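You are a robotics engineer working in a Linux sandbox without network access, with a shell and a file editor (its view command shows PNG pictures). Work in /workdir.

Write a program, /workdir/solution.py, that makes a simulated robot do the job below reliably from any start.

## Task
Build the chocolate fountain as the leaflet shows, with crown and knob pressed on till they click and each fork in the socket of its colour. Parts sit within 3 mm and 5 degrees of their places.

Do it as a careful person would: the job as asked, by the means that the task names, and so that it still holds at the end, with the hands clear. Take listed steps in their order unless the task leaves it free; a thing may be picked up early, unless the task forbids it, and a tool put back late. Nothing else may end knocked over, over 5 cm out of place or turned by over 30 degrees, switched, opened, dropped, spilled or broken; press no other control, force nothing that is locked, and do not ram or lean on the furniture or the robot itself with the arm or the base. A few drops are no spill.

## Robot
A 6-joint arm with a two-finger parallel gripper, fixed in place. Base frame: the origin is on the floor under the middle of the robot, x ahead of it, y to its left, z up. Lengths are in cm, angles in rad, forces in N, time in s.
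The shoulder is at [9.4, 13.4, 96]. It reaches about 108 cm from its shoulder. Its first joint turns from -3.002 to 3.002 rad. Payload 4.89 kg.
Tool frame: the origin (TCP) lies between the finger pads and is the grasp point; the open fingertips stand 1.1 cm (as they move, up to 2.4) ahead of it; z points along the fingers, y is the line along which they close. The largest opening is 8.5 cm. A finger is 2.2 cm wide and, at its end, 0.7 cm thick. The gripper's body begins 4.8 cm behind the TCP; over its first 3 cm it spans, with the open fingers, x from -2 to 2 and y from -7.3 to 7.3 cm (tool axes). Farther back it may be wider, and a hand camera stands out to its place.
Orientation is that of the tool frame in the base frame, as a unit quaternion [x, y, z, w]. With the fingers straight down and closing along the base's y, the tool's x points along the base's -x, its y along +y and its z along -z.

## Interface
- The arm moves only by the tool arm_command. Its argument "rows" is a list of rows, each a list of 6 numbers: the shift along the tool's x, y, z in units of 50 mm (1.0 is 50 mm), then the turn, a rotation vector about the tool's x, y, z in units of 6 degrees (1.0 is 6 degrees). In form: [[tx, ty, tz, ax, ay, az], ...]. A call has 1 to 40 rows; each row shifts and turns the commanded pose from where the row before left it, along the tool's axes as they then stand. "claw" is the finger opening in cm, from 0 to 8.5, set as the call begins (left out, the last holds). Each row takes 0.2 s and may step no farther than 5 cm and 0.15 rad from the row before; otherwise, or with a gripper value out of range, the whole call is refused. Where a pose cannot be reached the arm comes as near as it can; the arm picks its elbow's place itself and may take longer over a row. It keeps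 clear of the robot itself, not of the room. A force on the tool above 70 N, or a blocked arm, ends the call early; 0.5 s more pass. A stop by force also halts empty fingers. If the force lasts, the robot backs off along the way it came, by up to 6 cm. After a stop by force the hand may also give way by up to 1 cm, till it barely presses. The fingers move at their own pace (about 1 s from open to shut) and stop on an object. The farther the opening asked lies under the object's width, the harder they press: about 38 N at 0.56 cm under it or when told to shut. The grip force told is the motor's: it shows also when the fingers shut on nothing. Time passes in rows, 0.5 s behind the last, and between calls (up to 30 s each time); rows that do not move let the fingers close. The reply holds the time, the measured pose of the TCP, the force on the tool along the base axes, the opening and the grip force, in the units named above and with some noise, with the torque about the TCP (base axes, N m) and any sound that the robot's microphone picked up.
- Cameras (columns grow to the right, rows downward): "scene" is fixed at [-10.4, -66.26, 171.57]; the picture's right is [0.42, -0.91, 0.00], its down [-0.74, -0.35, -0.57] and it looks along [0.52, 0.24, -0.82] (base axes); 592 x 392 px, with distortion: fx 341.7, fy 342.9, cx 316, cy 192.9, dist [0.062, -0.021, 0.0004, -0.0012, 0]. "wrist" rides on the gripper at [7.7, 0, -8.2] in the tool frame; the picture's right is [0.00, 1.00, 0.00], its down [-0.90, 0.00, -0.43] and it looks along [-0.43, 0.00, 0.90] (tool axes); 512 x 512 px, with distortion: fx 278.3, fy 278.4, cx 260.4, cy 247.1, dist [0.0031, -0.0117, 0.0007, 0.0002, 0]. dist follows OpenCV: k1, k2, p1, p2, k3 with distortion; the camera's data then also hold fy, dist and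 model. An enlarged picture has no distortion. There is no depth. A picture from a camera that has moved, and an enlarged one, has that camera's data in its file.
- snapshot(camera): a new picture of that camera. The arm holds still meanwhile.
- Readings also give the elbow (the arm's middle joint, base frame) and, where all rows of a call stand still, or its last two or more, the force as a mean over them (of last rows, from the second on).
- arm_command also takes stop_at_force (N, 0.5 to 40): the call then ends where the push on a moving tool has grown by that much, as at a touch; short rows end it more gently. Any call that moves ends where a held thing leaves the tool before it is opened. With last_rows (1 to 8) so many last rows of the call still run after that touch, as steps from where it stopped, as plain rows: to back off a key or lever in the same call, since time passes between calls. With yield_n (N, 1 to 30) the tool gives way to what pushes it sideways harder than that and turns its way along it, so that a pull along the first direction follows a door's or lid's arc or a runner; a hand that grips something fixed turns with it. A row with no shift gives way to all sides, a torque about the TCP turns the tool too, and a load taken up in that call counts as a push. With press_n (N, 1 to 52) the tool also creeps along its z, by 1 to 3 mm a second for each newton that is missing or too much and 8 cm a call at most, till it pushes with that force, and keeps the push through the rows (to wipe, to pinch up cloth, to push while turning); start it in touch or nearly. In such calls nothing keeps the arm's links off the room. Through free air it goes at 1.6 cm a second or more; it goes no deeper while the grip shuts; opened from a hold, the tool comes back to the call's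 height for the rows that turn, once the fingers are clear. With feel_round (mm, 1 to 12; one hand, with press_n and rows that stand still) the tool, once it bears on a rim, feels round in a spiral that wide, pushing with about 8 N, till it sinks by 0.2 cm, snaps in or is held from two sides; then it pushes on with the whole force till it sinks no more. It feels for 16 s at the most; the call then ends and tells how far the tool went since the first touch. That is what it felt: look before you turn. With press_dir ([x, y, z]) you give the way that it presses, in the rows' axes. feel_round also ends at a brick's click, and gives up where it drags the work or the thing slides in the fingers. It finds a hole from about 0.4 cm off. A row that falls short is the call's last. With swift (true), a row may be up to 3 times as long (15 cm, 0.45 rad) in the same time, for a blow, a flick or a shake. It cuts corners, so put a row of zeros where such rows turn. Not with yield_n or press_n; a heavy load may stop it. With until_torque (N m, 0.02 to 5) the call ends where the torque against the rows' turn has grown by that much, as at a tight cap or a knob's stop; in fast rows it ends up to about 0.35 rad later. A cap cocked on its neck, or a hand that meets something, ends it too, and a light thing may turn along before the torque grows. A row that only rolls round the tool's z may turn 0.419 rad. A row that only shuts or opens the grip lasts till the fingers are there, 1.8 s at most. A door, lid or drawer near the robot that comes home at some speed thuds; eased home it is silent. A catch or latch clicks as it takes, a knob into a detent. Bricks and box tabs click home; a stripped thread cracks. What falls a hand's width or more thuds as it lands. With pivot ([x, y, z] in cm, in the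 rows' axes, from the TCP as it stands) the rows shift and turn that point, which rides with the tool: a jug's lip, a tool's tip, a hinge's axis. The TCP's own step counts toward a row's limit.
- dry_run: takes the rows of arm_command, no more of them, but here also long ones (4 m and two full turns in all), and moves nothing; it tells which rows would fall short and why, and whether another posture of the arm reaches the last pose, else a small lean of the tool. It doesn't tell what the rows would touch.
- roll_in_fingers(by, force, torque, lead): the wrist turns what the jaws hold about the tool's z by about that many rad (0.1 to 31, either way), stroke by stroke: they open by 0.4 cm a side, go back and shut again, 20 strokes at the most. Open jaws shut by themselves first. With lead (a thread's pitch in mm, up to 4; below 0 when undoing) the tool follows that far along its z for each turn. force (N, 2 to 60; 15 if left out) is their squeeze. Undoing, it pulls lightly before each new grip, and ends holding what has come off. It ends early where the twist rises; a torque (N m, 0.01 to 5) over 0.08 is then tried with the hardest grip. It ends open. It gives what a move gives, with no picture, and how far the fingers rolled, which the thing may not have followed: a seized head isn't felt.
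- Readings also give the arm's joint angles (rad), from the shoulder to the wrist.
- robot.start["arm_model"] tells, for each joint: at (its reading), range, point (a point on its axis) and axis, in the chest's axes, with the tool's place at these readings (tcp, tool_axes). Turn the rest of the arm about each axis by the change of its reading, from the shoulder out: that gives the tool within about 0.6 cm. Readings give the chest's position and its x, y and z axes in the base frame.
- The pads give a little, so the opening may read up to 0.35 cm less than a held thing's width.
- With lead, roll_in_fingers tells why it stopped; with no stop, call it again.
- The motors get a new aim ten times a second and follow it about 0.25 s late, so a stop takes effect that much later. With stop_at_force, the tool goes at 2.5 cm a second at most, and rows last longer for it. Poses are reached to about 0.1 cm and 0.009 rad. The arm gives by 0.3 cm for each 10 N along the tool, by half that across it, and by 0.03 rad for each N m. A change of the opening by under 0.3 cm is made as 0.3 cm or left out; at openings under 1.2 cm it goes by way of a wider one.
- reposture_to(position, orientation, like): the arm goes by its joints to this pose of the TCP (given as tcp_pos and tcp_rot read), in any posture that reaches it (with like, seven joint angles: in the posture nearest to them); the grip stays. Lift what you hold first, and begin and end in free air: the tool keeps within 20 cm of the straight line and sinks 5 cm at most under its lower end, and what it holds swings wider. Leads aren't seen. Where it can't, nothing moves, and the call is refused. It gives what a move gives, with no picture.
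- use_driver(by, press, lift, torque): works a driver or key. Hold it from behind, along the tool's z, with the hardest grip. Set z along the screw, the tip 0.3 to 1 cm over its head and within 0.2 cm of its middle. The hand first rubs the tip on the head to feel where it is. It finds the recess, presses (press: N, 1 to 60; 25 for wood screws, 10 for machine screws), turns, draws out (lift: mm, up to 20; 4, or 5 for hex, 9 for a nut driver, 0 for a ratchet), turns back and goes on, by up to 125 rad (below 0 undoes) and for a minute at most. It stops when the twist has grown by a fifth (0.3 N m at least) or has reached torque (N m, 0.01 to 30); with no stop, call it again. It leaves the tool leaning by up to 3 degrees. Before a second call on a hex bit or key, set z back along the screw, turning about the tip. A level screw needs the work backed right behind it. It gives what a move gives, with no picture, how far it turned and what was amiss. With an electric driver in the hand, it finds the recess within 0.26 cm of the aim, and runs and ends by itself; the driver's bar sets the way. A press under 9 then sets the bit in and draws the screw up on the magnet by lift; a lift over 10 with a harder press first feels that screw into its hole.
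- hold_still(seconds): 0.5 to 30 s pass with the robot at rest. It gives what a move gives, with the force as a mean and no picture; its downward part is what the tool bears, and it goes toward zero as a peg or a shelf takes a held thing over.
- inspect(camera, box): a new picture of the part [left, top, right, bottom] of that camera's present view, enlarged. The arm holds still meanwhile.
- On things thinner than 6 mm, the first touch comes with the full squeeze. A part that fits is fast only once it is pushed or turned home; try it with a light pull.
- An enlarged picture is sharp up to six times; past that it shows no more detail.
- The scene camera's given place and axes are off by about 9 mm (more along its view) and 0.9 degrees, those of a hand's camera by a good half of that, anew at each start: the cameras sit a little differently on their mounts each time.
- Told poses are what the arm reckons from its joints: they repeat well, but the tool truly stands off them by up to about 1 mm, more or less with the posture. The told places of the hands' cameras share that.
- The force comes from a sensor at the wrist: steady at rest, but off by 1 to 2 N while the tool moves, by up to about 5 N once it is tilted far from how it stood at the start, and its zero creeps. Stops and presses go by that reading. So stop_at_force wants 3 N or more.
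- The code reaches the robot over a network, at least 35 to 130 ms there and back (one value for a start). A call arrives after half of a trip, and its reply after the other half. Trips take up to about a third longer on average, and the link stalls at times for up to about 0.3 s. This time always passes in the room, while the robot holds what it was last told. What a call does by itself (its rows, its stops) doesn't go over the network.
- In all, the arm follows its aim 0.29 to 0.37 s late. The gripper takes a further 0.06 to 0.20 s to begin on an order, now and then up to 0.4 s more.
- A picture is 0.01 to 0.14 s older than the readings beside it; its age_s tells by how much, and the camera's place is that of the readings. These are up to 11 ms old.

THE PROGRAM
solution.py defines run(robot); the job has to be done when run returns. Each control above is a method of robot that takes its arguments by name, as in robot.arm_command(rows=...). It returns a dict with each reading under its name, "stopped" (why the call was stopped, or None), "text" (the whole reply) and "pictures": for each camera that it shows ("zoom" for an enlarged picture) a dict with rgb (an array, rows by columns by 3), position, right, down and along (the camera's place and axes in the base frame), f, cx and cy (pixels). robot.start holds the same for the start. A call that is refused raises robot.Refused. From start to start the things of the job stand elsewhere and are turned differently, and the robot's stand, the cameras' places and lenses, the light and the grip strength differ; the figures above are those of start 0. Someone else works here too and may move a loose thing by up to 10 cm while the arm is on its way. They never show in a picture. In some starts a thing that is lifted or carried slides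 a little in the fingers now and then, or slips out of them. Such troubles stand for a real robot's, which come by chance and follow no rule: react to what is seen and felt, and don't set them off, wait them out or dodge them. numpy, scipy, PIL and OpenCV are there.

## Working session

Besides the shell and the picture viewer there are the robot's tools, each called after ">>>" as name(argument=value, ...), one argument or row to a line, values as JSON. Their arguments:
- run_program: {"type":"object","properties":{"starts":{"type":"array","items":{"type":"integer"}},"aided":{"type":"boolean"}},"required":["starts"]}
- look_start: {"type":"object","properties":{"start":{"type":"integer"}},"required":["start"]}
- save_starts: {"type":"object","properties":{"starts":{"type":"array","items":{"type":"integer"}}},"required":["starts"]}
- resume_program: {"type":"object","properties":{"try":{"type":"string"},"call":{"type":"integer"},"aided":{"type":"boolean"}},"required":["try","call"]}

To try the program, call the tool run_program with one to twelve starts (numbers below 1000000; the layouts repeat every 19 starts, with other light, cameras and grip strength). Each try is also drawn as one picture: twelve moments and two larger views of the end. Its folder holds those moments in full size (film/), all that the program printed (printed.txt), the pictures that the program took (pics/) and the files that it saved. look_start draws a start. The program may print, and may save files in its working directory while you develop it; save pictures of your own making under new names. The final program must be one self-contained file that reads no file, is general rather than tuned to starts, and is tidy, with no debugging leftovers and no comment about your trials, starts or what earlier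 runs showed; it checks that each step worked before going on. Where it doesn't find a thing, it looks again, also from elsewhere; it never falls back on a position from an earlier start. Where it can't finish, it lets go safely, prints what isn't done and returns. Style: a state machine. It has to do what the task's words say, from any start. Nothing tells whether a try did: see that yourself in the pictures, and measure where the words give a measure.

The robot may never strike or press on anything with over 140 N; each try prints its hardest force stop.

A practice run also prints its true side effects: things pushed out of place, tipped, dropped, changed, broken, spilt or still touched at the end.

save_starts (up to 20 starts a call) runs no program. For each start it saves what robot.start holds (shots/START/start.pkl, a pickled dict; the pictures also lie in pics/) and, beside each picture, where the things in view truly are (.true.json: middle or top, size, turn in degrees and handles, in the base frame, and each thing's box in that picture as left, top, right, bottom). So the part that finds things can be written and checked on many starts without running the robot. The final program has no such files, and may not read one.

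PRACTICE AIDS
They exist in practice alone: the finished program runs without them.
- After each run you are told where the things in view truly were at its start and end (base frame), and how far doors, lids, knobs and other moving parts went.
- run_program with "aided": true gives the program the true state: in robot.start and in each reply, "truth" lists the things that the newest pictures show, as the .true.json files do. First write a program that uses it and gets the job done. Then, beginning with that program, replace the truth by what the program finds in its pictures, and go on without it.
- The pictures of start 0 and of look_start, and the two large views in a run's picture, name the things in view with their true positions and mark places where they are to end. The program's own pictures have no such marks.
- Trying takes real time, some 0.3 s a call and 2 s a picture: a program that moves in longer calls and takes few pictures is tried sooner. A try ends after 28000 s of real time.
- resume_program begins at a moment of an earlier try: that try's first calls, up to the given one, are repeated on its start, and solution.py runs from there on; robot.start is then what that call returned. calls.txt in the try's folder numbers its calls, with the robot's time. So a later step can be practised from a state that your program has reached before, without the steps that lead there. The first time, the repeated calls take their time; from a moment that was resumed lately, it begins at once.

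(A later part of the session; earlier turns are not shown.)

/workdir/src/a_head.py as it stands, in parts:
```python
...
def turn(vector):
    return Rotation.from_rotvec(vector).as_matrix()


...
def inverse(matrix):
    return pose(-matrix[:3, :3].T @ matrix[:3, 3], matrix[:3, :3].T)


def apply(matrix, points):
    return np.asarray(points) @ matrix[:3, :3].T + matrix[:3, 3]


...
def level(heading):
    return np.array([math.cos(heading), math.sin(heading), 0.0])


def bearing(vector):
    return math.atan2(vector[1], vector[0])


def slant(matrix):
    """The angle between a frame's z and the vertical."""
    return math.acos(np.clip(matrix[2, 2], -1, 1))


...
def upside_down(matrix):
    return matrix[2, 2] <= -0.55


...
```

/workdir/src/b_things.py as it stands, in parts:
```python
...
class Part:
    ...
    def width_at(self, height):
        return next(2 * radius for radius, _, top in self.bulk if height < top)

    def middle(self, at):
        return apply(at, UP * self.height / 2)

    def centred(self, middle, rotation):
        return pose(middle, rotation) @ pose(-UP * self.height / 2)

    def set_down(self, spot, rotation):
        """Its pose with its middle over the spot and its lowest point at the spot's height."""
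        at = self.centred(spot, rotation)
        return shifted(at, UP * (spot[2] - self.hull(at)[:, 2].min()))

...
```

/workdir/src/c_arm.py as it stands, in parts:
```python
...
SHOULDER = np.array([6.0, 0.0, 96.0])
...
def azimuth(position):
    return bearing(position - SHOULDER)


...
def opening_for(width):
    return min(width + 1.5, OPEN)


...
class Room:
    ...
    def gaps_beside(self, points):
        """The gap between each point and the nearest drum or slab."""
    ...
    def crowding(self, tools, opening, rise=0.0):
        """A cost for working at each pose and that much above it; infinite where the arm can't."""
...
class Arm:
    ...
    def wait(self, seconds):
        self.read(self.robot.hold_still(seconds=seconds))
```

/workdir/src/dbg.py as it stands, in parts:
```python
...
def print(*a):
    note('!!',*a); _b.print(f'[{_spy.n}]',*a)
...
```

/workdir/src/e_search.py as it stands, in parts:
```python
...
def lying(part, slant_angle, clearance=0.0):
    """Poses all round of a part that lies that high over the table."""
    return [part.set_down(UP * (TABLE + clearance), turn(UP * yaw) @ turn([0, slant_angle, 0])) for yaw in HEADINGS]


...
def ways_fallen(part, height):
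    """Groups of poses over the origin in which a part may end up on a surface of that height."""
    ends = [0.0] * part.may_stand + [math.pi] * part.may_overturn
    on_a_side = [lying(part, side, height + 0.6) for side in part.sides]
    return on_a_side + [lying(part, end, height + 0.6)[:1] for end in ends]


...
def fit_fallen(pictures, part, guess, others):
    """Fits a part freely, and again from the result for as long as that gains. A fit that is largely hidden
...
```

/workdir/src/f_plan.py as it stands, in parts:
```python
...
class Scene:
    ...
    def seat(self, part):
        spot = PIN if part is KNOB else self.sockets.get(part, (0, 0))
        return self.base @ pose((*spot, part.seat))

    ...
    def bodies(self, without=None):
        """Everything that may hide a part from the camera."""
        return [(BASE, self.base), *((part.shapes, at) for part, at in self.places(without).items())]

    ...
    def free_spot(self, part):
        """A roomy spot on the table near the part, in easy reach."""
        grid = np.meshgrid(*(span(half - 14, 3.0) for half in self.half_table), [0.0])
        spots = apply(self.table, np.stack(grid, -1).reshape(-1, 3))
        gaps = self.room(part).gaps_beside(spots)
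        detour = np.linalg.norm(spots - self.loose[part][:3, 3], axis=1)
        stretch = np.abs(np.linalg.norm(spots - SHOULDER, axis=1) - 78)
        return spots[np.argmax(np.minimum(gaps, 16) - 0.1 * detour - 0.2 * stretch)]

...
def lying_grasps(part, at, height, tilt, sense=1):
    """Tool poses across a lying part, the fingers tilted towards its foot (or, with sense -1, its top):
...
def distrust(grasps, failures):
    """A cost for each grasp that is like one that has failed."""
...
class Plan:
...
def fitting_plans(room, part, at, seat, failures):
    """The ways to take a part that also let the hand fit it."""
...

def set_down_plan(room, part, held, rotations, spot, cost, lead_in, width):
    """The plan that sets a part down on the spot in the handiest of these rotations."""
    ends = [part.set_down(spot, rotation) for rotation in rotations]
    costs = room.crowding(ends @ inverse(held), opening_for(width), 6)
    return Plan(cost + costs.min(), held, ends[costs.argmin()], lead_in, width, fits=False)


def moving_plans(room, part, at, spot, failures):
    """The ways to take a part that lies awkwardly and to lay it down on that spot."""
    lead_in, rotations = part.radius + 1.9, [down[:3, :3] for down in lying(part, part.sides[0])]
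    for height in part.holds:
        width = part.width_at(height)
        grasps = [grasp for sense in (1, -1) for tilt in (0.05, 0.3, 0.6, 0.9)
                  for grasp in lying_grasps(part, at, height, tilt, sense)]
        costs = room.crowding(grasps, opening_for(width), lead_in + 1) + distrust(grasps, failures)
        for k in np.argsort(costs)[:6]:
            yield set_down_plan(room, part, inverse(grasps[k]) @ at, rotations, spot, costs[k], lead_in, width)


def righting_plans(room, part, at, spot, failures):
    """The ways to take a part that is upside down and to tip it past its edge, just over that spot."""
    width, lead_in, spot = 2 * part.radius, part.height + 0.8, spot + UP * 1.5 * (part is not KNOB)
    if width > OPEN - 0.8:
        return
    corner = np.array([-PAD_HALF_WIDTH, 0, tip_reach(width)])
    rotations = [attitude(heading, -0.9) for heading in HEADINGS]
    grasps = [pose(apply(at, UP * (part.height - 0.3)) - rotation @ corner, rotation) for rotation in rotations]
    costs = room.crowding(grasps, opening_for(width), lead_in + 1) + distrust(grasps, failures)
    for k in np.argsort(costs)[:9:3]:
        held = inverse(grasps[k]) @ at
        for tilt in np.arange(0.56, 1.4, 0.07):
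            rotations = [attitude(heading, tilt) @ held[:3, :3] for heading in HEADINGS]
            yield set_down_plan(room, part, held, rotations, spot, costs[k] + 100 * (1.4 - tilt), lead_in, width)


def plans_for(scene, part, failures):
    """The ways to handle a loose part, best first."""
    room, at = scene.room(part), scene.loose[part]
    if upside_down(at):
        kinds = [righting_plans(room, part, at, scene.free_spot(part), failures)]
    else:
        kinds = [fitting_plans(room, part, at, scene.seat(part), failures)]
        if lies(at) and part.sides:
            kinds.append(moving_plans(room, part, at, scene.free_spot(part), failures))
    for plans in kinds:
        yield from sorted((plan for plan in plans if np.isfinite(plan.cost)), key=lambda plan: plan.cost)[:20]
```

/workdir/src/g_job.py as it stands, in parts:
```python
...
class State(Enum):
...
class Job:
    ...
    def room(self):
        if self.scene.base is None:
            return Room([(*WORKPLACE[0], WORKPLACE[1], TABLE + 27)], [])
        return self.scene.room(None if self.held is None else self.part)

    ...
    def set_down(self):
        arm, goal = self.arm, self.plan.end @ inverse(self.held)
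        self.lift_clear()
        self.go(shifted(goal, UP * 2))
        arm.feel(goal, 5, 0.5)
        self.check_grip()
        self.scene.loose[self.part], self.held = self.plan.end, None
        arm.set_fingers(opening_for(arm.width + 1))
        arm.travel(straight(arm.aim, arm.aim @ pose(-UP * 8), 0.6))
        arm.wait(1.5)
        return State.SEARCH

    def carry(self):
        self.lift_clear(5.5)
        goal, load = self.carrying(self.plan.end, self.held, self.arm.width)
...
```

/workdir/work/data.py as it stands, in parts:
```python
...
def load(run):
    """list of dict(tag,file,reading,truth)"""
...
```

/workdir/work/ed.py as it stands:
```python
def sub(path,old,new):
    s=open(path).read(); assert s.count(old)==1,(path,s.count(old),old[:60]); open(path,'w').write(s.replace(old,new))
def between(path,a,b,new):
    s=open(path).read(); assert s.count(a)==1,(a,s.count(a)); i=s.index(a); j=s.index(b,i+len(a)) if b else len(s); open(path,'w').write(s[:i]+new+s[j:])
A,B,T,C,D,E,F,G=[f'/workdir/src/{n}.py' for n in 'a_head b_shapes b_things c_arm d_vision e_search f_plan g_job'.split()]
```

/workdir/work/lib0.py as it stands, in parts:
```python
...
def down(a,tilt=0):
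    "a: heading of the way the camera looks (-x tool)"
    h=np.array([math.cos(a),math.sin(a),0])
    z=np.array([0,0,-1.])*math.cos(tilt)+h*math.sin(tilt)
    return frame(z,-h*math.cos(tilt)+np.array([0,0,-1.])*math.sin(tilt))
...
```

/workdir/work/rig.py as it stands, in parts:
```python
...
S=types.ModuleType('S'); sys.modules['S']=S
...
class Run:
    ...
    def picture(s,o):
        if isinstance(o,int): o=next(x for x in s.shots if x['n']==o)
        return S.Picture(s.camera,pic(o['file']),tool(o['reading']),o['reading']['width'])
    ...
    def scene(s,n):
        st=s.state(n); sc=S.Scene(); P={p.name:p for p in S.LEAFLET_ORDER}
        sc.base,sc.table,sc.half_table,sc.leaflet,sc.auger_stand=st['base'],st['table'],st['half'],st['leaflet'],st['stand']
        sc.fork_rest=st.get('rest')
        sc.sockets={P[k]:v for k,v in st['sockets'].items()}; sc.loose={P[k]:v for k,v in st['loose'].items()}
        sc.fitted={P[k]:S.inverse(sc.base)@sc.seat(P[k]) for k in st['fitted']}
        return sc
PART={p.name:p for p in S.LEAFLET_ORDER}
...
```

```bash
cd /workdir && cat src/a_head.py src/c_arm.py
```

```text
"""Builds the chocolate fountain in the order of its leaflet.

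The hand's camera surveys the table and is calibrated on the fountain's base. Each part is then found by its
outline, taken, measured in the fingers, felt onto its seat and checked. A part that has been moved or has
slipped out of the fingers is looked for and taken again.

Lengths are in cm and angles in rad. A pose is a 4 x 4 matrix in the robot's base frame. A part's frame has
its origin in the middle of its foot and z along its axis.
"""
import math
from collections import Counter
from dataclasses import dataclass
from enum import Enum, auto
from functools import cached_property

import cv2
import numpy as np
from scipy.ndimage import maximum_filter, uniform_filter1d
from scipy.optimize import least_squares, linear_sum_assignment
from scipy.spatial import ConvexHull
from scipy.spatial.transform import Rotation

TABLE = 74.0
UP = np.array([0.0, 0.0, 1.0])
LYING = math.pi / 2


class Trouble(Exception):
    """A step did not work."""


# ---------------------------------------------------------------- poses

def pose(position=(0, 0, 0), rotation=np.eye(3)):
    matrix = np.eye(4)
    matrix[:3, :3], matrix[:3, 3] = rotation, position
    return matrix


def turn(vector):
    return Rotation.from_rotvec(vector).as_matrix()


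def turn_between(start, goal):
    """The rotation vector from one pose to another, in the axes of the first."""
    return Rotation.from_matrix(start[:3, :3].T @ goal[:3, :3]).as_rotvec()


def upright(position, yaw=0.0):
    return pose(position, turn(UP * yaw))


def spun(matrix, yaw):
    return matrix @ upright((0, 0, 0), yaw)


def shifted(matrix, offset):
    return pose(matrix[:3, 3] + offset, matrix[:3, :3])


def inverse(matrix):
    return pose(-matrix[:3, :3].T @ matrix[:3, 3], matrix[:3, :3].T)


def apply(matrix, points):
    return np.asarray(points) @ matrix[:3, :3].T + matrix[:3, 3]


def unit(vectors):
    return vectors / np.maximum(np.linalg.norm(vectors, axis=-1, keepdims=True), 1e-9)


def distance(first, second):
    return float(np.linalg.norm(np.subtract(first, second)))


def level(heading):
    return np.array([math.cos(heading), math.sin(heading), 0.0])


def bearing(vector):
    return math.atan2(vector[1], vector[0])


def slant(matrix):
    """The angle between a frame's z and the vertical."""
    return math.acos(np.clip(matrix[2, 2], -1, 1))


def lies(matrix):
    return abs(matrix[2, 2]) < 0.55


def upside_down(matrix):
    return matrix[2, 2] <= -0.55


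def towards(direction):
    """The least rotation that takes z to that direction."""
    return Rotation.align_vectors(direction, UP)[0].as_matrix()


def attitude(heading, tilt=0.0):
    """The tool's rotation: its camera looks towards heading, and its fingers swing that way by tilt."""
    return Rotation.from_euler("ZY", [heading, -tilt]).as_matrix() @ np.diag([-1.0, 1.0, -1.0])


def span(reach, step):
    count = round(reach / step)
    return np.arange(-count, count + 1) * step


HEADINGS = np.linspace(0, math.tau, 36, endpoint=False)



# ---------------------------------------------------------------- the arm

SHOULDER = np.array([6.0, 0.0, 96.0])
UPPER_ARM, FOREARM, SIDE_STEP, WRIST_STEP, TOOL_LENGTH = 42.5, 39.2, 13.4, 10.0, 24.2
JOINT_LOW = np.array([-1.87, -1.6, 0.25, -1.1, 0.3, -2.98])  # the first joint is limited by the robot's mast
JOINT_HIGH = np.array([2.9, 1.9, 2.7, 4.7, 2.85, 2.98])
OPEN = 8.5
PAD_HALF_WIDTH = 1.1


def azimuth(position):
    return bearing(position - SHOULDER)


def tip_reach(opening):
    """How far the fingertips stand ahead of the TCP."""
    return math.sqrt(5.7 ** 2 - (opening / 2 - 0.6) ** 2) - 3.23


def opening_for(width):
    return min(width + 1.5, OPEN)


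def hand_balls(opening):
    """The hand as balls (x, y, z, radius) in the tool frame."""
    tip, half = tip_reach(opening), opening / 2
    balls = [(0, 0, -9.7, 3.8), (0, 0, -13, 3.9), (0, 0, -17, 3.9), (0, 0, -21, 4.5), (0, 0, -24.2, 5.2),
             (0, 0, -27, 4.6), (0, 0, -6.9, 2.1), (8.3, 0, -9.4, 2.3), (5, 0, -10.6, 1.2), (-4.0, 0, -8.4, 2.4)]
    for side in (-1, 1):
        balls += [(x, side * (half + 0.38), tip - back, 0.4) for x in (-0.7, 0.7) for back in (0.4, 1.2, 2.0)]
        balls += [(0, side * (half + 0.9), tip - 3.0, 1.1), (0, side * (half + 1.3), tip - 4.4, 1.4),
                  (0, side * (half / 2 + 2.9), tip / 2 - 4.9, 1.5), (0, side * (4.2 + half / 3), -6.0, 1.6),
                  (0, side * 2.2, -6.9, 2.1)]
    return np.array(balls, float)


def solve_arm(tools):
    """For a stack of tool poses: the room left to the joints' ends (below 0: out of reach), the joints'
    angles, and the arm's links as balls."""
    tools = np.asarray(tools)
    z_axis = tools[:, :3, 2]
    wrist = tools[:, :3, 3] - TOOL_LENGTH * z_axis - SHOULDER
    spread = np.maximum(np.hypot(wrist[:, 0], wrist[:, 1]), SIDE_STEP + 0.1)
    pan = np.arctan2(wrist[:, 1], wrist[:, 0]) - np.arcsin(SIDE_STEP / spread)
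    out = np.stack([np.cos(pan), np.sin(pan), 0 * pan], 1)
    side = np.cross(UP, out)
    step = unit(np.cross(z_axis, side))
    bend = wrist - WRIST_STEP * step - SIDE_STEP * side
    far, high = (bend * out).sum(1), bend[:, 2]
    cosine = (far ** 2 + high ** 2 - UPPER_ARM ** 2 - FOREARM ** 2) / (2 * UPPER_ARM * FOREARM)
    elbow = np.arccos(np.clip(cosine, -1, 1))
    lift = np.arctan2(far, high) - np.arctan2(FOREARM * np.sin(elbow), UPPER_ARM + FOREARM * np.cos(elbow))
    pitch = lift + elbow + np.arctan2(step[:, 2], (step * out).sum(1))
    swing = np.arccos(np.clip((z_axis * side).sum(1), -1, 1))
    roll = np.arctan2((step * tools[:, :3, 1]).sum(1), -(step * tools[:, :3, 0]).sum(1))
    joints = np.stack([pan, lift, elbow, pitch, swing, roll], 1)
    room = np.minimum(joints - JOINT_LOW, JOINT_HIGH - joints).min(1) - np.maximum(cosine - 1, 0)
    elbow_at = UPPER_ARM * (np.sin(lift)[:, None] * out + np.cos(lift)[:, None] * UP)
    centres = [bend + offset * side for offset in (-2.5, 3, 8, 13.4)] + [wrist - 5 * step, wrist - 13 * step]
    centres += [bend + share * (elbow_at - bend) for share in (0.17, 0.34, 0.5, 0.7)]
    radii = np.broadcast_to(np.array([5.2] * 4 + [4.6] * 6)[:, None], (len(tools), 10, 1))
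    return room, joints, np.concatenate([np.stack(centres, 1) + SHOULDER, radii], 2)


def tool_at(joints):
    pan, lift, elbow, pitch, swing, roll = joints
    out, side = level(pan), level(pan + math.pi / 2)
    upper, fore, step = (math.sin(angle) * out + math.cos(angle) * UP
                         for angle in (lift, lift + elbow, math.pi / 2 + lift + elbow - pitch))
    z_axis = math.cos(swing) * side + math.sin(swing) * np.cross(side, step)
    y_axis = math.sin(roll) * step + math.cos(roll) * np.cross(step, z_axis)
    position = SHOULDER + UPPER_ARM * upper + FOREARM * fore + WRIST_STEP * step + SIDE_STEP * side
    return pose(position + TOOL_LENGTH * z_axis, np.column_stack([np.cross(y_axis, z_axis), y_axis, z_axis]))


def carry_balls(tools, balls):
    centres = np.einsum("nij,kj->nki", tools[:, :3, :3], balls[:, :3]) + tools[:, None, :3, 3]
    return np.concatenate([centres, np.broadcast_to(balls[:, 3:], (len(tools), len(balls), 1))], 2)


def strides(start, goal, stride):
    return max(distance(start[:3, 3], goal[:3, 3]) / stride, np.linalg.norm(turn_between(start, goal)) / 0.135)


def straight(start, goal, stride):
    """Poses along the straight line to the goal."""
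    shares = np.linspace(0, 1, max(1, math.ceil(strides(start, goal, stride))) + 1)[1:]
    way, twist = goal[:3, 3] - start[:3, 3], turn_between(start, goal)
    return [pose(start[:3, 3] + share * way, start[:3, :3] @ turn(share * twist)) for share in shares]


def swung(start, goal, stride):
    """Poses on the way to the goal, with all joints turning evenly."""
    first, last = solve_arm([start, goal])[1]
    rough = [tool_at(joints) for joints in np.linspace(first, last, 9)]
    count = max(1, math.ceil(8 * max(strides(a, b, stride) for a, b in zip(rough, rough[1:]))))
    return [tool_at(joints) for joints in np.linspace(first, last, count + 1)[1:]]


class Room:
    """What the arm has to keep clear of: the table, upright drums (x, y, radius, top) and slabs (pose, half size)."""

    STAND = (SHOULDER[0], SHOULDER[1], 17.0, 104.0)
    WIDE_BERTH = 2.5

    def __init__(self, drums, slabs):
        self.drums, self.slabs = np.array([self.STAND, *drums], float), slabs

    def gaps_beside(self, points):
        """The gap between each point and the nearest drum or slab."""
        drums = self.drums
        aside = np.hypot(points[..., :1] - drums[:, 0], points[..., 1:2] - drums[:, 1]) - drums[:, 2]
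        above = points[..., 2:] - drums[:, 3]
        gap = np.hypot(np.maximum(aside, 0), np.maximum(above, 0)) + np.minimum(np.maximum(aside, above), 0)
        gap = gap.min(-1)
        for frame, half_size in self.slabs:
            beyond = np.abs(apply(inverse(frame), points)) - half_size
            gap = np.minimum(gap, np.linalg.norm(np.maximum(beyond, 0), axis=-1))
        return gap

    def gaps(self, balls):
        """The gap between each ball and whatever is nearest to it. The fingers' small balls may near the table."""
        over_table = balls[..., 2] - TABLE + np.where(balls[..., 3] < 0.5, 2.0, 0.0)
        return np.minimum(self.gaps_beside(balls[..., :3]), over_table) - balls[..., 3]

    def arm_gaps(self, tools, balls):
        """For each tool pose the gaps of the arm's links and of the balls that the tool carries."""
        return np.hstack([self.gaps(solve_arm(tools)[2]) - 1.0, self.gaps(carry_balls(np.asarray(tools), balls))])

    def crowding(self, tools, opening, rise=0.0):
        """A cost for working at each pose and that much above it; infinite where the arm can't."""
        room, joints, _ = solve_arm(tools)
        cost = 0.5 * np.abs(joints[:, 5]) + 10 * np.maximum(0.3 - room, 0)
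        for height in {0.0, rise / 2, rise}:
            raised = [shifted(tool, UP * height) for tool in tools]
            gaps = self.arm_gaps(raised, hand_balls(opening))
            possible = (gaps.min(1) > 0.1) & (solve_arm(raised)[0] > 0.03)
            cost += np.where(possible, (np.maximum(3 - gaps, 0) ** 3).sum(1) / 4, np.inf)
        return cost

    def clear_above(self, tool, balls, least):
        """The lowest pose straight over the tool at which the hand and its load are free of everything."""
        tools = [shifted(tool, UP * height) for height in np.arange(least, 21.0)]
        tools = [above for above, room in zip(tools, solve_arm(tools)[0]) if room > -0.05] or [tool]
        return tools[np.argmax(self.arm_gaps(tools, balls).min(1) > 0.7)]

    def route(self, start, goal, balls):
        """The lowest way up, across and down that keeps well clear of everything, or None."""
        end_gaps = np.maximum(self.arm_gaps([start, goal], balls).min(1), -0.5) - 0.1
        least_room = min(solve_arm([start])[0][0], 0.0) - 0.05
        best, least_lack = None, self.WIDE_BERTH - 0.6
        for rise in (0, 3, 6, 10, 15, 21, 28):
            for draw_in in (0, 6, 14):
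                corners = [shifted(end, -draw_in * level(azimuth(end[:3, 3]))) for end in (start, goal)]
                for corner in corners:
                    corner[2, 3] = max(start[2, 3], goal[2, 3]) + rise
                if solve_arm(corners)[0].min() < least_room:
                    continue
                path = straight(start, corners[0], 3) + swung(*corners, 3.5) + straight(corners[1], goal, 3)
                room, joints, _ = solve_arm([start, *path])
                if room.min() < least_room or np.abs(np.diff(joints, axis=0)).max() > 0.8:
                    continue
                away = np.linalg.norm(np.array(path)[:, None, :3, 3] - [start[:3, 3], goal[:3, 3]], axis=2)
                wanted = np.minimum((end_gaps + 0.25 * away).min(1), self.WIDE_BERTH)
                gaps = self.arm_gaps(path, balls).min(1)
                if (gaps >= wanted).all():
                    return path
                if (gaps >= np.minimum(wanted, 0.5)).all() and (wanted - gaps).max() < least_lack:
                    best, least_lack = path, (wanted - gaps).max()
        return best

    def low_route(self, start, goal, balls):
        """A route that keeps to the start's height till something is in the way, so that a load can't fall far."""
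        way = swung(start, pose((*goal[:2, 3], start[2, 3]), goal[:3, :3]), 3.5)
        clear = (self.arm_gaps(way, balls).min(1) > self.WIDE_BERTH) & (solve_arm(way)[0] > 0)
        low = way[:max(np.append(clear, False).argmin() - 2, 0)]
        onwards = self.route([start, *low][-1], goal, balls)
        return low + onwards if onwards else self.route(start, goal, balls)


class Arm:
    """Moves the tool. The robot's rows count from the commanded pose, so that pose is tracked here."""

    def __init__(self, robot):
        self.robot, self.sounds = robot, []
        self.read(robot.start)
        self.aim = self.tool.copy()
        self.opening = self.width

    def read(self, reply):
        self.tool = pose(reply["tcp_pos"], Rotation.from_quat(reply["tcp_rot"]).as_matrix())
        self.width, self.stopped = reply["width"], reply["stopped"] or ""
        self.sounds += [sound.strip() for sound in (reply.get("heard") or "").split(",") if sound]

    def rows_to(self, path):
        return [[*(apply(inverse(a), b[:3, 3]) / 5).tolist(), *(turn_between(a, b) / math.radians(6)).tolist()]
                for a, b in zip([self.aim, *path], path)]

    def reaches(self, path):
        """Asks the robot itself whether it can run through these poses."""
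        sparse = path[::-math.ceil(len(path) / 40)][::-1]
        try:
            return "would fall short" not in self.robot.dry_run(rows=self.rows_to(sparse))
        except self.robot.Refused:
            return False

    def follow(self, path, **options):
        """Runs through the poses; returns whether the arm got to the last one unhindered."""
        for first in range(0, len(path), 40):
            piece = path[first:first + 40]
            self.read(self.robot.arm_command(rows=self.rows_to(piece), **options))
            self.aim = piece[-1].copy()
            if self.stopped:
                self.aim = self.tool.copy()
                if "left the tool" in self.stopped:
                    raise Trouble("it slipped out of the fingers")
                return False
        return True

    def travel(self, path):
        """A move through free air, where the commanded pose ends within the motors' rounding of the measured one."""
        if path is None:
            raise Trouble("there is no clear way for the arm")
        if not self.follow([*path, path[-1]]):
            raise Trouble(f"the arm was stopped on its way ({self.stopped})")
        offset = np.clip(self.aim[:3, 3] - self.tool[:3, 3], -0.06, 0.06)
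        twist = np.clip(turn_between(self.tool, self.aim), -0.006, 0.006)
        self.aim = pose(self.tool[:3, 3] + offset, self.tool[:3, :3] @ turn(twist))

    def rise(self, height, stride=1.5):
        self.travel(straight(self.aim, shifted(self.aim, UP * height), stride))

    def settle(self, goal):
        """Moves to a goal nearby and takes out what is left of the error."""
        for _ in range(3):
            self.travel(straight(self.aim, goal, 1.5))
            if np.abs(self.tool[:3, 3] - goal[:3, 3]).max() < 0.08:
                return
        if distance(self.tool[:3, 3], goal[:3, 3]) > 0.3:
            raise Trouble("the arm does not reach its aim")

    def feel(self, goal, force, stride):
        """Moves towards the goal till it meets that force; returns whether it met it."""
        return not self.follow(straight(self.aim, goal, stride), stop_at_force=force)

    def feel_round(self):
        """Presses lightly downwards and circles till the held part sinks."""
        self.follow([self.aim] * 3, press_n=6, feel_round=4, press_dir=(-UP @ self.tool[:3, :3]).tolist())
        self.aim = self.tool.copy()

    def set_fingers(self, opening):
        self.opening = opening
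        self.follow([self.aim] * 2, claw=float(opening))

    def wait(self, seconds):
        self.read(self.robot.hold_still(seconds=seconds))
```

```bash
cd /workdir && grep -v "^\[[0-9]* [0-9]*s\]      " runs/033_start156/log.txt | sed -n 28,110p | cut -c1-170
```

```text
[31 44s] CHOOSE  cpu 26
[31 44s] APPROACH KNOB cpu 26
[32 44s]    plan True 135.45 tilt 35 roll [0.04, -0.11] spin -70
[35 74s]    look knob 0.99 69 [94.65, -51.52, 74.9] 0.0 
[35 74s] GRASP KNOB cpu 27
[36 74s]    plan True 135.3 tilt 35 roll [0.04, -0.11] spin -70
[39 78s]    look knob 0.88 67 [94.6, -51.51, 74.9] 0.0 
[42 83s] CARRY KNOB cpu 27
[44 88s]     stop stopped in row 9: the held thing left the tool; the commande [78.1, -53.28, 94.06] [0.0, -1.4, 0.2] 0.0 thud
[44 88s] !! knob, carry: it slipped out of the fingers
[44 88s] RECOVER KNOB cpu 27
[47 93s] SEARCH KNOB cpu 27
[57 104s]    search knob 0.58 231 [85.81, -48.69, 74.9] 0.0 
[57 104s]    search fallen knob 0.7 249 [85.91, -48.68, 75.02] 95.0 
[57 104s]    search fallen knob 0.61 227 [85.7, -48.57, 75.39] 7.3 
[57 104s]    search fallen knob 0.45 378 [85.84, -48.74, 74.48] 165.0 
[57 104s]    search fallen knob 0.34 101 [38.88, -64.96, 78.4] 100.8 
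[57 104s]    search fallen knob 0.0 0 
[57 104s]    search fallen knob 0.23 92 [32.67, -68.71, 77.32] 168.0 
[57 104s]    search fallen knob 0.29 117 [41.55, -61.41, 81.18] 76.3 
[57 104s]    search fallen knob 0.3 68 [39.01, -62.78, 79.57] 16.5 
[57 104s]    search fallen knob 0.39 113 [37.29, -62.92, 80.19] 164.3 
[57 104s] EXAMINE KNOB cpu 32
[70 130s]    examined knob 0.87 329 [85.98, -48.77, 74.98] 86.3 
[70 130s] APPROACH KNOB cpu 40
[71 130s]    plan False 1.7 tilt 34 roll [0.51, 0.02] spin -60
[74 142s]    look knob 0.93 111 [85.96, -48.83, 74.98] 86.3 
[74 142s] GRASP KNOB cpu 40
[75 142s]    plan False 1.84 tilt 34 roll [0.51, 0.02] spin -60
[78 145s]    look knob 0.93 121 [85.98, -48.87, 74.98] 86.3 
[81 150s] SET_DOWN KNOB cpu 40
[87 164s]    let go at slant 90.0
[87 164s] SEARCH KNOB cpu 40
[97 176s]    search knob 0.55 213 [96.52, -33.93, 74.9] 0.0 
[97 176s]    search fallen knob 0.63 251 [96.21, -33.82, 75.05] 97.7 
[97 176s]    search fallen knob 0.63 244 [96.25, -33.9, 74.89] 16.3 
[97 176s]    search fallen knob 0.43 377 [96.12, -33.77, 74.98] 164.1 
[97 176s]    search fallen knob 0.0 0 
[97 176s]    search fallen knob 0.0 0 
[97 176s]    search fallen knob 0.0 0 
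[97 176s]    search fallen knob 0.0 0 
[97 176s]    search fallen knob 0.0 0 
[97 176s]    search fallen knob 0.0 0 
[97 176s] EXAMINE KNOB cpu 43
[109 197s]    examined knob 0.88 389 [96.29, -33.89, 75.03] 85.9 
[109 197s] APPROACH KNOB cpu 50
[110 197s]    plan False 0.3 tilt 34 roll [0.01, 0.02] spin -60
[113 211s]    look knob 0.97 111 [96.28, -33.91, 75.03] 85.9 
[113 211s] GRASP KNOB cpu 50
[114 211s]    plan False 0.31 tilt 34 roll [0.02, 0.02] spin -60
[117 215s]    look knob 0.94 121 [96.3, -33.91, 75.03] 85.9 
[120 220s] SET_DOWN KNOB cpu 51
[126 233s]    let go at slant 90.0
[126 233s] SEARCH KNOB cpu 51
[136 245s]    search knob 0.58 213 [96.41, -34.0, 74.9] 0.0 
[136 245s]    search fallen knob 0.66 272 [96.39, -33.94, 74.93] 88.7 
[136 245s]    search fallen knob 0.71 249 [96.22, -33.86, 75.24] 19.7 
[136 245s]    search fallen knob 0.44 378 [96.14, -33.77, 75.09] 170.0 
[136 245s]    search fallen knob 0.0 0 
[136 245s]    search fallen knob 0.0 0 
[136 245s]    search fallen knob 0.0 0 
[136 245s]    search fallen knob 0.0 0 
[136 245s]    search fallen knob 0.0 0 
[136 245s]    search fallen knob 0.0 0 
[136 245s] EXAMINE KNOB cpu 53
[148 266s]    examined knob 0.87 387 [96.4, -33.95, 75.04] 86.6 
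[148 266s] APPROACH KNOB cpu 61
[149 266s]    plan False 0.33 tilt 34 roll [0.03, 0.03] spin -60
[152 280s]    look knob 0.97 111 [96.39, -33.96, 75.04] 86.6 
[152 280s] GRASP KNOB cpu 61
[153 280s]    plan False 0.32 tilt 34 roll [0.02, 0.03] spin -60
[156 284s]    look knob 0.88 120 [96.39, -33.97, 75.04] 86.6 
[159 290s] SET_DOWN KNOB cpu 61
[165 302s]    let go at slant 90.0
[165 302s] SEARCH KNOB cpu 61
[175 314s]    search knob 0.66 213 [96.45, -34.01, 74.9] 0.0 
[175 314s]    search fallen knob 0.78 250 [96.19, -33.91, 75.12] 91.8 
[175 314s]    search fallen knob 0.68 249 [96.3, -34.0, 74.96] 18.5 
[175 314s]    search fallen knob 0.49 377 [96.35, -34.01, 74.83] 161.9 
[175 314s]    search fallen knob 0.0 0 
[175 314s]    search fallen knob 0.0 0 
[175 314s]    search fallen knob 0.0 0 
[175 314s]    search fallen knob 0.0 0 
```

```bash
cd /workdir && cat > /tmp/a.py <<'E'
import sys,time; sys.path.insert(0,'work')
from rig import *
np.set_printoptions(precision=1,suppress=True,linewidth=200)
for run,n in (('033_start156',72),('033_start147',40),('033_start150',40),('033_start153',40)):
    r=Run(run); sc=r.scene(n); part=PART['knob']; room=sc.room(part); seat=sc.seat(part)
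    print(run,'seat',seat[:3,3],'knob',sc.loose[part][:3,3],'free',sc.free_spot(part))
    for spot in (sc.free_spot(part),):
      for name in ('knob','crown','column','auger','red fork'):
        part=PART[name]; t=time.process_time()
        c=[min((p.cost for p in S.fitting_plans(room,part,part.set_down(spot,d[:3,:3]),sc.seat(part),[])),default=np.inf) for d in S.lying(part,part.sides[0])[::3]]
        print('  ',name,np.array(c),round(time.process_time()-t,1))
E
python3 /tmp/a.py
```

```text
033_start156 seat [ 41.7 -52.7  76. ] knob [ 85.6 -47.9  74.9] free [ 96.5 -34.   74. ]
   knob [ inf  inf  inf 55.  28.7 28.4 28.6 28.9 56.   inf  inf  inf] 2.0
   crown [ inf  inf 60.5 25.7  0.4  0.2  0.4  0.7 26.3  inf  inf  inf] 2.0
   column [  inf   inf 103.3  26.2   0.6   0.3   0.5   0.8  26.5 134.7   inf   inf] 7.6
   auger [  inf   inf 104.4  28.3   6.1   5.7   6.    6.3  29.4 135.7   inf   inf] 5.7
   red fork [  inf   inf  65.1  27.2   1.2   0.8   1.1   1.4  27.5 106.9   inf   inf] 7.8
033_start147 seat [ 35.  -34.6  76. ] knob [ 92.5 -18.7  74. ] free [ 98.9 -16.9  74. ]
   knob [ inf  inf  inf 75.6 51.1 51.1 52.  51.  50.8  inf  inf  inf] 2.2
   crown [ inf  inf 53.1 25.7  0.4  0.1  0.2  0.5  1.7 40.5 60.7  inf] 2.2
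   column [  inf 132.4  80.4  25.8   0.5   0.2   0.2   0.5   1.4  47.1 131.5   inf] 8.7
   auger [  inf 133.   57.4  27.    0.7   0.4   0.5   0.8   1.9  42.2  65.7   inf] 6.4
   red fork [  inf   inf  55.   27.    0.9   0.7   0.8   1.    2.   42.1 103.4   inf] 8.7
033_start150 seat [ 56.4 -58.9  76. ] knob [83.9 -0.9 74. ] free [87.9  0.7 74. ]
   knob [ inf  inf  inf 82.9 51.2 50.9 50.8 52.4 52.  50.7 75.3  inf] 3.2
   crown [20.2 20.1 20.4 14.1  0.7  0.4  0.2  0.6  0.9  0.6  7.1 20. ] 3.3
   column [53.2 42.1 41.6 21.5  0.9  0.6  0.5  0.8  1.   0.7  8.4 23.1] 13.1
   auger [21.7 22.9 23.2 15.7  1.5  2.6  3.   1.6  1.3  1.   7.7 20.7] 9.2
   red fork [25.4 29.4 29.4 16.7  1.2  0.9  0.8  1.8  1.5  1.2  8.2 23.2] 12.5
033_start153 seat [ 55.6 -37.3  76. ] knob [69.2  3.3 74. ] free [95.7 -7.6 74. ]
   knob [  inf   inf 109.5  58.7  31.9  31.8  31.6  31.9  32.2  59.2   inf   inf] 2.7
   crown [ inf 52.8 35.4 14.2  0.4  0.2  0.1  0.4  0.7 22.2 35.9 60.5] 3.0
   column [108.5 101.8  71.6  20.2   0.6   0.4   0.3   0.6   0.9  25.7  48.   62.7] 11.6
   auger [108.4  97.3  69.7  18.2   1.6   1.6   1.3   1.6   2.   27.6  48.   64.3] 8.2
   red fork [ inf 61.5 37.2 15.4  1.2  1.4  0.9  1.2  1.6 23.3 48.2 63.9] 10.3
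```

```bash
cd /workdir && cat > /tmp/e.py <<'E'
import sys; sys.path.insert(0,'work')
from ed import *
sub(F,'''        return spots[np.argmax(np.minimum(gaps, 16) - 0.1 * detour - 0.2 * stretch)]''',
'''        return spots[np.argmax(np.minimum(gaps, 14) - 0.1 * detour - (stretch / 5) ** 2)]''')
sub(F,'''        stretch = np.abs(np.linalg.norm(spots - SHOULDER, axis=1) - 78)''','''        stretch = np.maximum(np.abs(np.linalg.norm(spots - SHOULDER, axis=1) - 72) - 8, 0)''')
sub(F,'''    """The plan that sets a part down on the spot in the handiest of these rotations."""
    ends = [part.set_down(spot, rotation) for rotation in rotations]
    costs = room.crowding(ends @ inverse(held), opening_for(width), 6)
    return Plan(cost + costs.min(), held, ends[costs.argmin()], lead_in, width, fits=False)
''','''    """The plan that sets a part down on the spot in the handiest of these rotations. A lying part is easiest to
    fit when its top points at the robot."""
    ends = np.array([part.set_down(spot, rotation) for rotation in rotations])
    costs = room.crowding(ends @ inverse(held), opening_for(width), 6) + 60 * ends[:, :3, 2] @ level(azimuth(spot))
    return Plan(cost + costs.min(), held, ends[costs.argmin()], lead_in, width, fits=False)
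''')
sub(G,'''        arm.wait(1.5)
        return State.SEARCH

    def carry''','''        arm.wait(1.5)
        self.troubles[self.part] += 1
        return State.PARK if self.troubles[self.part] >= self.MOST_TROUBLES else State.SEARCH

    def carry''')
E
python3 /tmp/e.py; cat > /tmp/a.py <<'E'
import sys,time; sys.path.insert(0,'work')
from rig import *
np.set_printoptions(precision=1,suppress=True,linewidth=200)
rng=np.random.default_rng(1)
for run in ['033_start%d'%k for k in range(146,158)]:
    r=Run(run); sc=r.scene(40); part=PART['knob']
    for trial in range(3):
        room=sc.room(part)
        while True:
            p=S.apply(sc.table,[*(rng.uniform(-1,1,2)*(sc.half_table-8)),0])
            if room.gaps_beside(p[None]+[0,0,1])[0]>3 and np.linalg.norm(p[:2]-S.SHOULDER[:2])<100: break
        at=part.set_down(p,S.lying(part,S.LYING)[rng.integers(36)][:3,:3]); sc.loose[part]=at
        spot=sc.free_spot(part)
        f=min((q.cost for q in S.fitting_plans(room,part,at,sc.seat(part),[])),default=np.inf)
        m=sorted((q for q in S.moving_plans(room,part,at,spot,[]) if np.isfinite(q.cost)),key=lambda q:q.cost)
        g=min((q.cost for q in S.fitting_plans(room,part,m[0].end,sc.seat(part),[])),default=np.inf) if m else None
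        print(run[-3:],p[:2],'spot',spot[:2],'r %.0f gap %.1f'%(np.linalg.norm(spot[:2]-S.SHOULDER[:2]),room.gaps_beside(spot[None])[0]),'direct %.0f'%f,'move',m and round(m[0].cost),'then',g and round(g,0))
E
python3 /tmp/a.py
```

```text
146 [78.5 -4.2] spot [ 71.4 -21.9] r 69 gap 8.6 direct 77 move -59 then 32.0
146 [ 17.9 -88.7] spot [  3.5 -77. ] r 77 gap 15.0 direct 49 move -56 then 33.0
146 [ 22.2 -80.6] spot [  3.5 -77. ] r 77 gap 15.0 direct 88 move -46 then 33.0
147 [ 37.7 -84.7] spot [ 16.2 -74.2] r 75 gap 14.1 direct 53 move -59 then inf
147 [97.9 -4.1] spot [88.3  2.2] r 82 gap 13.8 direct 53 move -57 then 57.0
147 [  7.4 -78.5] spot [  5.6 -76.3] r 76 gap 19.8 direct 50 move -56 then 67.0
148 [ 77.8 -68.7] spot [ 15.7 -77.4] r 78 gap 15.5 direct inf move [] then None
148 [ 88.3 -31.6] spot [83.8  3.1] r 78 gap 15.7 direct inf move -55 then 26.0
148 [100.7 -18.4] spot [85.9  0.9] r 80 gap 15.8 direct 26 move -59 then 26.0
149 [ 84.2 -60. ] spot [ 33.5 -71. ] r 76 gap 13.1 direct inf move [] then None
149 [ 81.6 -17.4] spot [84.4 -3.2] r 78 gap 9.4 direct 54 move -59 then 51.0
149 [ 84.1 -34. ] spot [ 80.2 -24.4] r 78 gap 8.0 direct inf move -56 then 79.0
150 [ 96.9 -34. ] spot [ 81.6 -18.4] r 78 gap 7.0 direct inf move -54 then 53.0
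150 [ 53.6 -86.7] spot [ 24.5 -80.1] r 82 gap 9.2 direct 54 move -54 then 91.0
150 [ 47.6 -67.5] spot [ 35.1 -52.5] r 60 gap 8.6 direct inf move -58 then 51.0
151 [ 64.2 -68.9] spot [ 15.2 -58.5] r 59 gap 12.3 direct inf move [] then None
151 [ 20.  -90.2] spot [ 23.8 -83.9] r 86 gap 14.2 direct 33 move -58 then 30.0
151 [ 98.1 -36.5] spot [ 80.8 -22.1] r 78 gap 8.8 direct inf move [] then None
152 [ 87.  -52.5] spot [80.5 -0. ] r 75 gap 11.6 direct 46 move -59 then 47.0
152 [ 46.  -84.6] spot [  8.4 -72.2] r 72 gap 11.5 direct inf move -15 then 49.0
152 [ 44.3 -90.6] spot [  8.4 -72.2] r 72 gap 11.5 direct inf move -50 then 48.0
153 [ 21.6 -44.2] spot [ 19.4 -58.5] r 60 gap 14.3 direct 105 move -59 then 32.0
153 [ 24.7 -72.7] spot [ 19.4 -71.3] r 73 gap 15.7 direct 33 move -59 then 32.0
153 [ 84.4 -46.9] spot [ 21.5 -64.9] r 67 gap 14.8 direct inf move [] then None
154 [ 60.9 -80.3] spot [ 26.8 -76.3] r 79 gap 15.6 direct inf move -49 then 56.0
154 [ 26.7 -43.7] spot [ 24.7 -74.2] r 77 gap 14.5 direct 45 move -52 then 32.0
154 [ 38.5 -36.1] spot [ 24.7 -74.2] r 77 gap 14.5 direct 53 move -59 then 65.0
155 [ 19.  -68.4] spot [  7.7 -79.8] r 80 gap 13.4 direct 30 move -56 then 29.0
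155 [ 57.9 -45.1] spot [ 84.1 -12. ] r 79 gap 13.8 direct inf move -53 then 28.0
155 [ 93.3 -44.9] spot [ 84.1 -12. ] r 79 gap 13.8 direct inf move -55 then 28.0
156 [ 74.1 -63.5] spot [ 73.2 -27.5] r 73 gap 9.8 direct inf move [] then None
156 [ 15.  -80.3] spot [ 11.6 -76.1] r 76 gap 9.3 direct 67 move -52 then 29.0
156 [ 70.3 -31.6] spot [ 73.2 -27.5] r 73 gap 9.8 direct 37 move -58 then 30.0
157 [83.7  7.2] spot [80.7  7.3] r 75 gap 10.6 direct 31 move -59 then 32.0
157 [ 34.7 -94.8] spot [ 17.1 -77.6] r 78 gap 16.8 direct inf move -56 then 38.0
157 [ 33.7 -45.6] spot [ 12.8 -60.6] r 61 gap 14.3 direct 68 move -52 then 34.0
```

```bash
cd /workdir && cat > /tmp/a.py <<'E'
import sys,time; sys.path.insert(0,'work')
from rig import *
np.set_printoptions(precision=1,suppress=True,linewidth=200)
r=Run('033_start147'); sc=r.scene(40); part=PART['knob']; room=sc.room(part)
spot=np.array([16.2,-74.2,74]); print(sc.leaflet[:3,3],{p.name:a[:2,3] for p,a in sc.loose.items()},sc.seat(part)[:3,3])
c=[min((p.cost for p in S.fitting_plans(room,part,part.set_down(spot,d[:3,:3]),sc.seat(part),[])),default=np.inf) for d in S.lying(part,part.sides[0])]
print(np.array(c)); print(np.degrees(S.azimuth(spot))+180)
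for run in ('033_start148','033_start149','033_start151','033_start153','033_start156'):
    sc=Run(run).scene(40); print(run,sc.leaflet[:3,3],np.degrees(S.bearing(sc.leaflet[:3,0])))
E
python3 /tmp/a.py
```

```text
[ 77.8 -54.2  87.3] {'basin': array([ 69.3, -32.1]), 'large tier': array([ 33.7, -64.7]), 'medium tier': array([ 77.8, -15.7]), 'small tier': array([70.8,  3.8]), 'auger': array([ 18.4, -44.1]), 'column': array([ 13.8, -55.7]), 'crown': array([68.1, -6.6]), 'blue fork': array([ 55.9, -25.8]), 'green fork': array([ 63.2, -22.5]), 'yellow fork': array([ 52.1, -27.5]), 'red fork': array([ 59.5, -24.1]), 'knob': array([ 92.5, -18.7])} [ 35.  -34.6  76. ]
[50.5 50.7 54.  76.1 80.4  inf  inf  inf  inf  inf  inf 88.1 66.  55.6 54.8 80.7 82.6 85.  78.5 53.7 53.  52.6 52.3 52.5 76.9 77.  82.7  inf  inf 83.  81.9 75.6 51.6 50.6 50.3 50.4]
97.82718187101023
033_start148 [ 76.3 -60.1  87.3] -41.665124334595696
033_start149 [ 78.2 -70.5  87.3] -44.99999558452383
033_start151 [ 67.  -68.2  87.3] -44.722311343540404
033_start153 [ 74.3 -56.2  87.3] -46.71887338539248
033_start156 [ 70.9 -71.2  87.3] -45.17738498731432
```

```bash
cd /workdir && cat > /tmp/e.py <<'E'
import sys; sys.path.insert(0,'work')
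from ed import *
between(F,'def set_down_plan(','def righting_plans(','''def set_down_plan(room, part, held, rotations, spot, cost, lead_in, width):
    """The plan that sets a part down on the spot in the handiest of these rotations. Each may have its own cost."""
    ends = [part.set_down(spot, rotation) for rotation in rotations]
    costs = cost + room.crowding(ends @ inverse(held), opening_for(width), 6)
    return Plan(costs.min(), held, ends[costs.argmin()], lead_in, width, fits=False)


def moving_plans(room, part, at, spot, seat, failures):
    """The ways to take a part that lies awkwardly and to lay it down on that spot so that it can be fitted."""
    lead_in, rotations = part.radius + 1.9, [down[:3, :3] for down in lying(part, part.sides[0])[::3]]
    onwards = [min(500.0, *(plan.cost for plan in fitting_plans(room, part, part.set_down(spot, rotation), seat, [])),
                   np.inf) for rotation in rotations]
    onwards = onwards + uniform_filter1d(onwards, 3, mode="wrap")  # it may roll a little
    for height in part.holds:
        width = part.width_at(height)
        grasps = [grasp for sense in (1, -1) for tilt in (0.05, 0.3, 0.6, 0.9)
                  for grasp in lying_grasps(part, at, height, tilt, sense)]
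        costs = room.crowding(grasps, opening_for(width), lead_in + 1) + distrust(grasps, failures)
        for k in np.argsort(costs)[:6]:
            held = inverse(grasps[k]) @ at
            yield set_down_plan(room, part, held, rotations, spot, costs[k] + onwards, lead_in, width)


''')
sub(F,'''    onwards = [min(500.0, *(plan.cost for plan in fitting_plans(room, part, part.set_down(spot, rotation), seat, [])),
                   np.inf) for rotation in rotations]
''','''    fittings = [fitting_plans(room, part, part.set_down(spot, rotation), seat, []) for rotation in rotations]
    onwards = [min((plan.cost for plan in plans), default=500.0) for plans in fittings]
''')
sub(F,'''    room, at = scene.room(part), scene.loose[part]
    if upside_down(at):''','''    room, at, seat = scene.room(part), scene.loose[part], scene.seat(part)
    if upside_down(at):''')
sub(F,'''fitting_plans(room, part, at, scene.seat(part), failures)]''','''fitting_plans(room, part, at, seat, failures)]''')
sub(F,'''moving_plans(room, part, at, scene.free_spot(part), failures))''','''moving_plans(room, part, at, scene.free_spot(part), seat, failures))''')
E
python3 /tmp/e.py; cat > /tmp/a.py <<'E'
import sys,time; sys.path.insert(0,'work')
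from rig import *
np.set_printoptions(precision=1,suppress=True,linewidth=200)
rng=np.random.default_rng(1)
for run in ['033_start%d'%k for k in range(146,158)]:
    r=Run(run); sc=r.scene(40); part=PART['knob']
    for trial in range(2):
        room=sc.room(part)
        while True:
            p=S.apply(sc.table,[*(rng.uniform(-1,1,2)*(sc.half_table-8)),0])
            if room.gaps_beside(p[None]+[0,0,1])[0]>3 and np.linalg.norm(p[:2]-S.SHOULDER[:2])<100 and S.apply(S.inverse(sc.leaflet),p)[0]<0: break
        at=part.set_down(p,S.lying(part,S.LYING)[rng.integers(36)][:3,:3]); sc.loose[part]=at
        spot=sc.free_spot(part)
        f=min((q.cost for q in S.fitting_plans(room,part,at,sc.seat(part),[])),default=np.inf)
        m=sorted((q for q in S.moving_plans(room,part,at,spot,sc.seat(part),[]) if np.isfinite(q.cost)),key=lambda q:q.cost)
        g=min((q.cost for q in S.fitting_plans(room,part,m[0].end,sc.seat(part),[])),default=np.inf) if m else None
        print(run[-3:],p[:2],'spot',spot[:2],'r %.0f gap %.1f'%(np.linalg.norm(spot[:2]-S.SHOULDER[:2]),room.gaps_beside(spot[None])[0]),'direct %.0f'%f,'move',m and round(m[0].cost),'then',g and round(g,0))
E
python3 /tmp/a.py
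```

```text
146 [78.5 -4.2] spot [ 71.4 -21.9] r 69 gap 8.6 direct 77 move 62 then 30.0
146 [ 17.9 -88.7] spot [  3.5 -77. ] r 77 gap 15.0 direct 49 move 73 then 31.0
147 [ 16.6 -79.1] spot [ 16.2 -78.5] r 79 gap 16.4 direct 54 move 109 then 54.0
147 [97.9 -4.1] spot [88.3  2.2] r 82 gap 13.8 direct inf move 105 then 51.0
148 [88.1  3.9] spot [83.8  3.1] r 78 gap 15.7 direct 26 move 52 then 26.0
148 [ 80.1 -11.8] spot [83.8  3.1] r 78 gap 15.7 direct 26 move 52 then 26.0
149 [ 43.8 -71.3] spot [ 33.5 -71. ] r 76 gap 13.1 direct inf move 107 then 51.0
149 [ 86.6 -41.8] spot [ 33.5 -71. ] r 76 gap 13.1 direct inf move 106 then 51.0
150 [ 67.2 -28.2] spot [ 62.6 -33.3] r 66 gap 7.0 direct 63 move 104 then 50.0
150 [ 78.8 -18.9] spot [ 81.6 -18.4] r 78 gap 7.0 direct 54 move 106 then 52.0
151 [ 32.5 -45.3] spot [ 15.2 -58.5] r 59 gap 12.3 direct 63 move 74 then 30.0
151 [ 36.5 -81.4] spot [ 23.8 -83.9] r 86 gap 14.2 direct 31 move 61 then 30.0
152 [ 15.1 -87.3] spot [  8.4 -72.2] r 72 gap 11.5 direct inf move 98 then 46.0
152 [ 54.6 -65.7] spot [ 46.6 -67.9] r 79 gap 9.2 direct 55 move 99 then 46.0
153 [ 86.9 -11.2] spot [ 80.9 -14. ] r 76 gap 10.5 direct 33 move 64 then 32.0
153 [ 15.8 -69.1] spot [ 17.3 -69.1] r 70 gap 18.0 direct 35 move 66 then 32.0
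154 [ 40.1 -78.2] spot [ 26.8 -76.3] r 79 gap 15.6 direct 27 move 58 then 28.0
154 [ 25.9 -67.1] spot [ 24.7 -74.2] r 77 gap 14.5 direct 69 move 57 then 28.0
155 [ 93.3 -44.9] spot [ 84.1 -12. ] r 79 gap 13.8 direct inf move [] then None
155 [ 17.1 -78.2] spot [  7.7 -79.8] r 80 gap 13.4 direct inf move 69 then 28.0
156 [ 70.3 -31.6] spot [ 73.2 -27.5] r 73 gap 9.8 direct 37 move 60 then 29.0
156 [80.8 -9.9] spot [ 73.2 -27.5] r 73 gap 9.8 direct 30 move 61 then 29.0
157 [ 36.1 -84.8] spot [ 19.2 -75.5] r 77 gap 13.9 direct inf move 68 then 32.0
157 [93.7 -1.1] spot [80.7  7.3] r 75 gap 10.6 direct 32 move 64 then 32.0
```

```bash
cd /workdir && cat > /tmp/b.py <<'E'
import sys,time; sys.path.insert(0,'work')
from rig import *
np.set_printoptions(precision=2,suppress=True,linewidth=200)
runs=sorted(glob.glob('runs/03[0-3]_start*')+glob.glob('runs/02[4-9]_start*'))
cnt=0
for run in runs:
    try:
        st=pickle.load(open(run+'/states.pkl','rb'))
    except Exception as e: continue
    ex=[(a,b) for a,b in zip(st,st[1:]) if a['state']=='examine' and a['part'] in('knob','crown','small tier','medium tier','large tier')]
    ex=[(a,b) for a,b in ex if b['state']=='approach' and S.slant(b['loose'][a['part']])>0.3]
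    if not ex: continue
    try: r=Run(run)
    except Exception as e: print(run,e); continue
    for a,b in ex[:5]:
        part=PART[a['part']]; sc=r.scene(a['n']); sc.loose={PART[k]:v for k,v in a['loose'].items()}
        ps=[r.picture(o) for o in r.shots if a['n']<o['n']<=b['n']]
        found=a['loose'][part.name]; middle=part.middle(found)
        rots=[found[:3,:3],found[:3,:3]@S.turn([math.pi,0,0])]+[at[:3,:3] for g in S.ways_fallen(part,0) for at in g[::2]]
        ms=[S.fit_fallen(ps,part,part.centred(middle,q),sc.bodies(part)) for q in rots]
        m1=max(ms,key=lambda m:m.support); m2=max(ms,key=lambda m:m.points*(m.support-0.35))
        print(run[5:],a['n'],part.name,'| old',m1.at[:3,2],round(m1.support,2),m1.points,'| new',*(['same'] if m1.at[:3,2]@m2.at[:3,2]>0.98 else [m2.at[:3,2],round(m2.support,2),m2.points]),flush=True)
E
timeout 560 python3 /tmp/b.py
```

```text
024_start48 65 knob | old [-0.46 -0.89  0.  ] 0.82 310 | new same
024_start48 270 large tier | old [-0.   -0.06 -1.  ] 0.66 667 | new same
024_start48 309 large tier | old [ 0.03 -0.   -1.  ] 0.63 665 | new same
024_start48 349 large tier | old [ 0.   -0.03 -1.  ] 0.63 667 | new same
024_start48 378 large tier | old [ 0.02 -0.03 -1.  ] 0.64 666 | new same
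024_start54 230 knob | old [-0.69 -0.68  0.25] 0.6 107 | new same
024_start54 318 knob | old [-0.7  -0.65  0.3 ] 0.6 104 | new same
025_start80 306 crown | old [-0.42 -0.82  0.39] 0.85 859 | new same
029_start121 232 crown | old [ 0.01  0.   -1.  ] 0.9 1078 | new same
029_start121 304 crown | old [ 0.71 -0.58  0.39] 0.85 840 | new same
030_start127 272 crown | old [ 0. -0. -1.] 0.94 1081 | new same
030_start139 308 crown | old [-0. -0. -1.] 0.92 1079 | new same
032_start127 361 crown | old [ 0.01 -0.   -1.  ] 0.87 1077 | new same
032_start127 400 crown | old [ 0.4  -0.84  0.38] 0.82 802 | new same
033_start150 57 knob | old [0.03 1.   0.08] 0.91 304 | new same
033_start150 96 knob | old [-0.98  0.19  0.07] 0.88 252 | new [ 0.98 -0.2  -0.07] 0.76 437
033_start156 57 knob | old [ 0.37 -0.93  0.06] 0.87 329 | new same
033_start156 97 knob | old [ 0.87 -0.49  0.07] 0.88 389 | new same
033_start156 136 knob | old [ 0.86 -0.5   0.06] 0.87 387 | new same
033_start156 175 knob | old [ 0.86 -0.5   0.07] 0.89 388 | new same
033_start156 215 knob | old [-0.86  0.5  -0.04] 0.87 318 | new [ 0.86 -0.5   0.06] 0.86 390
```

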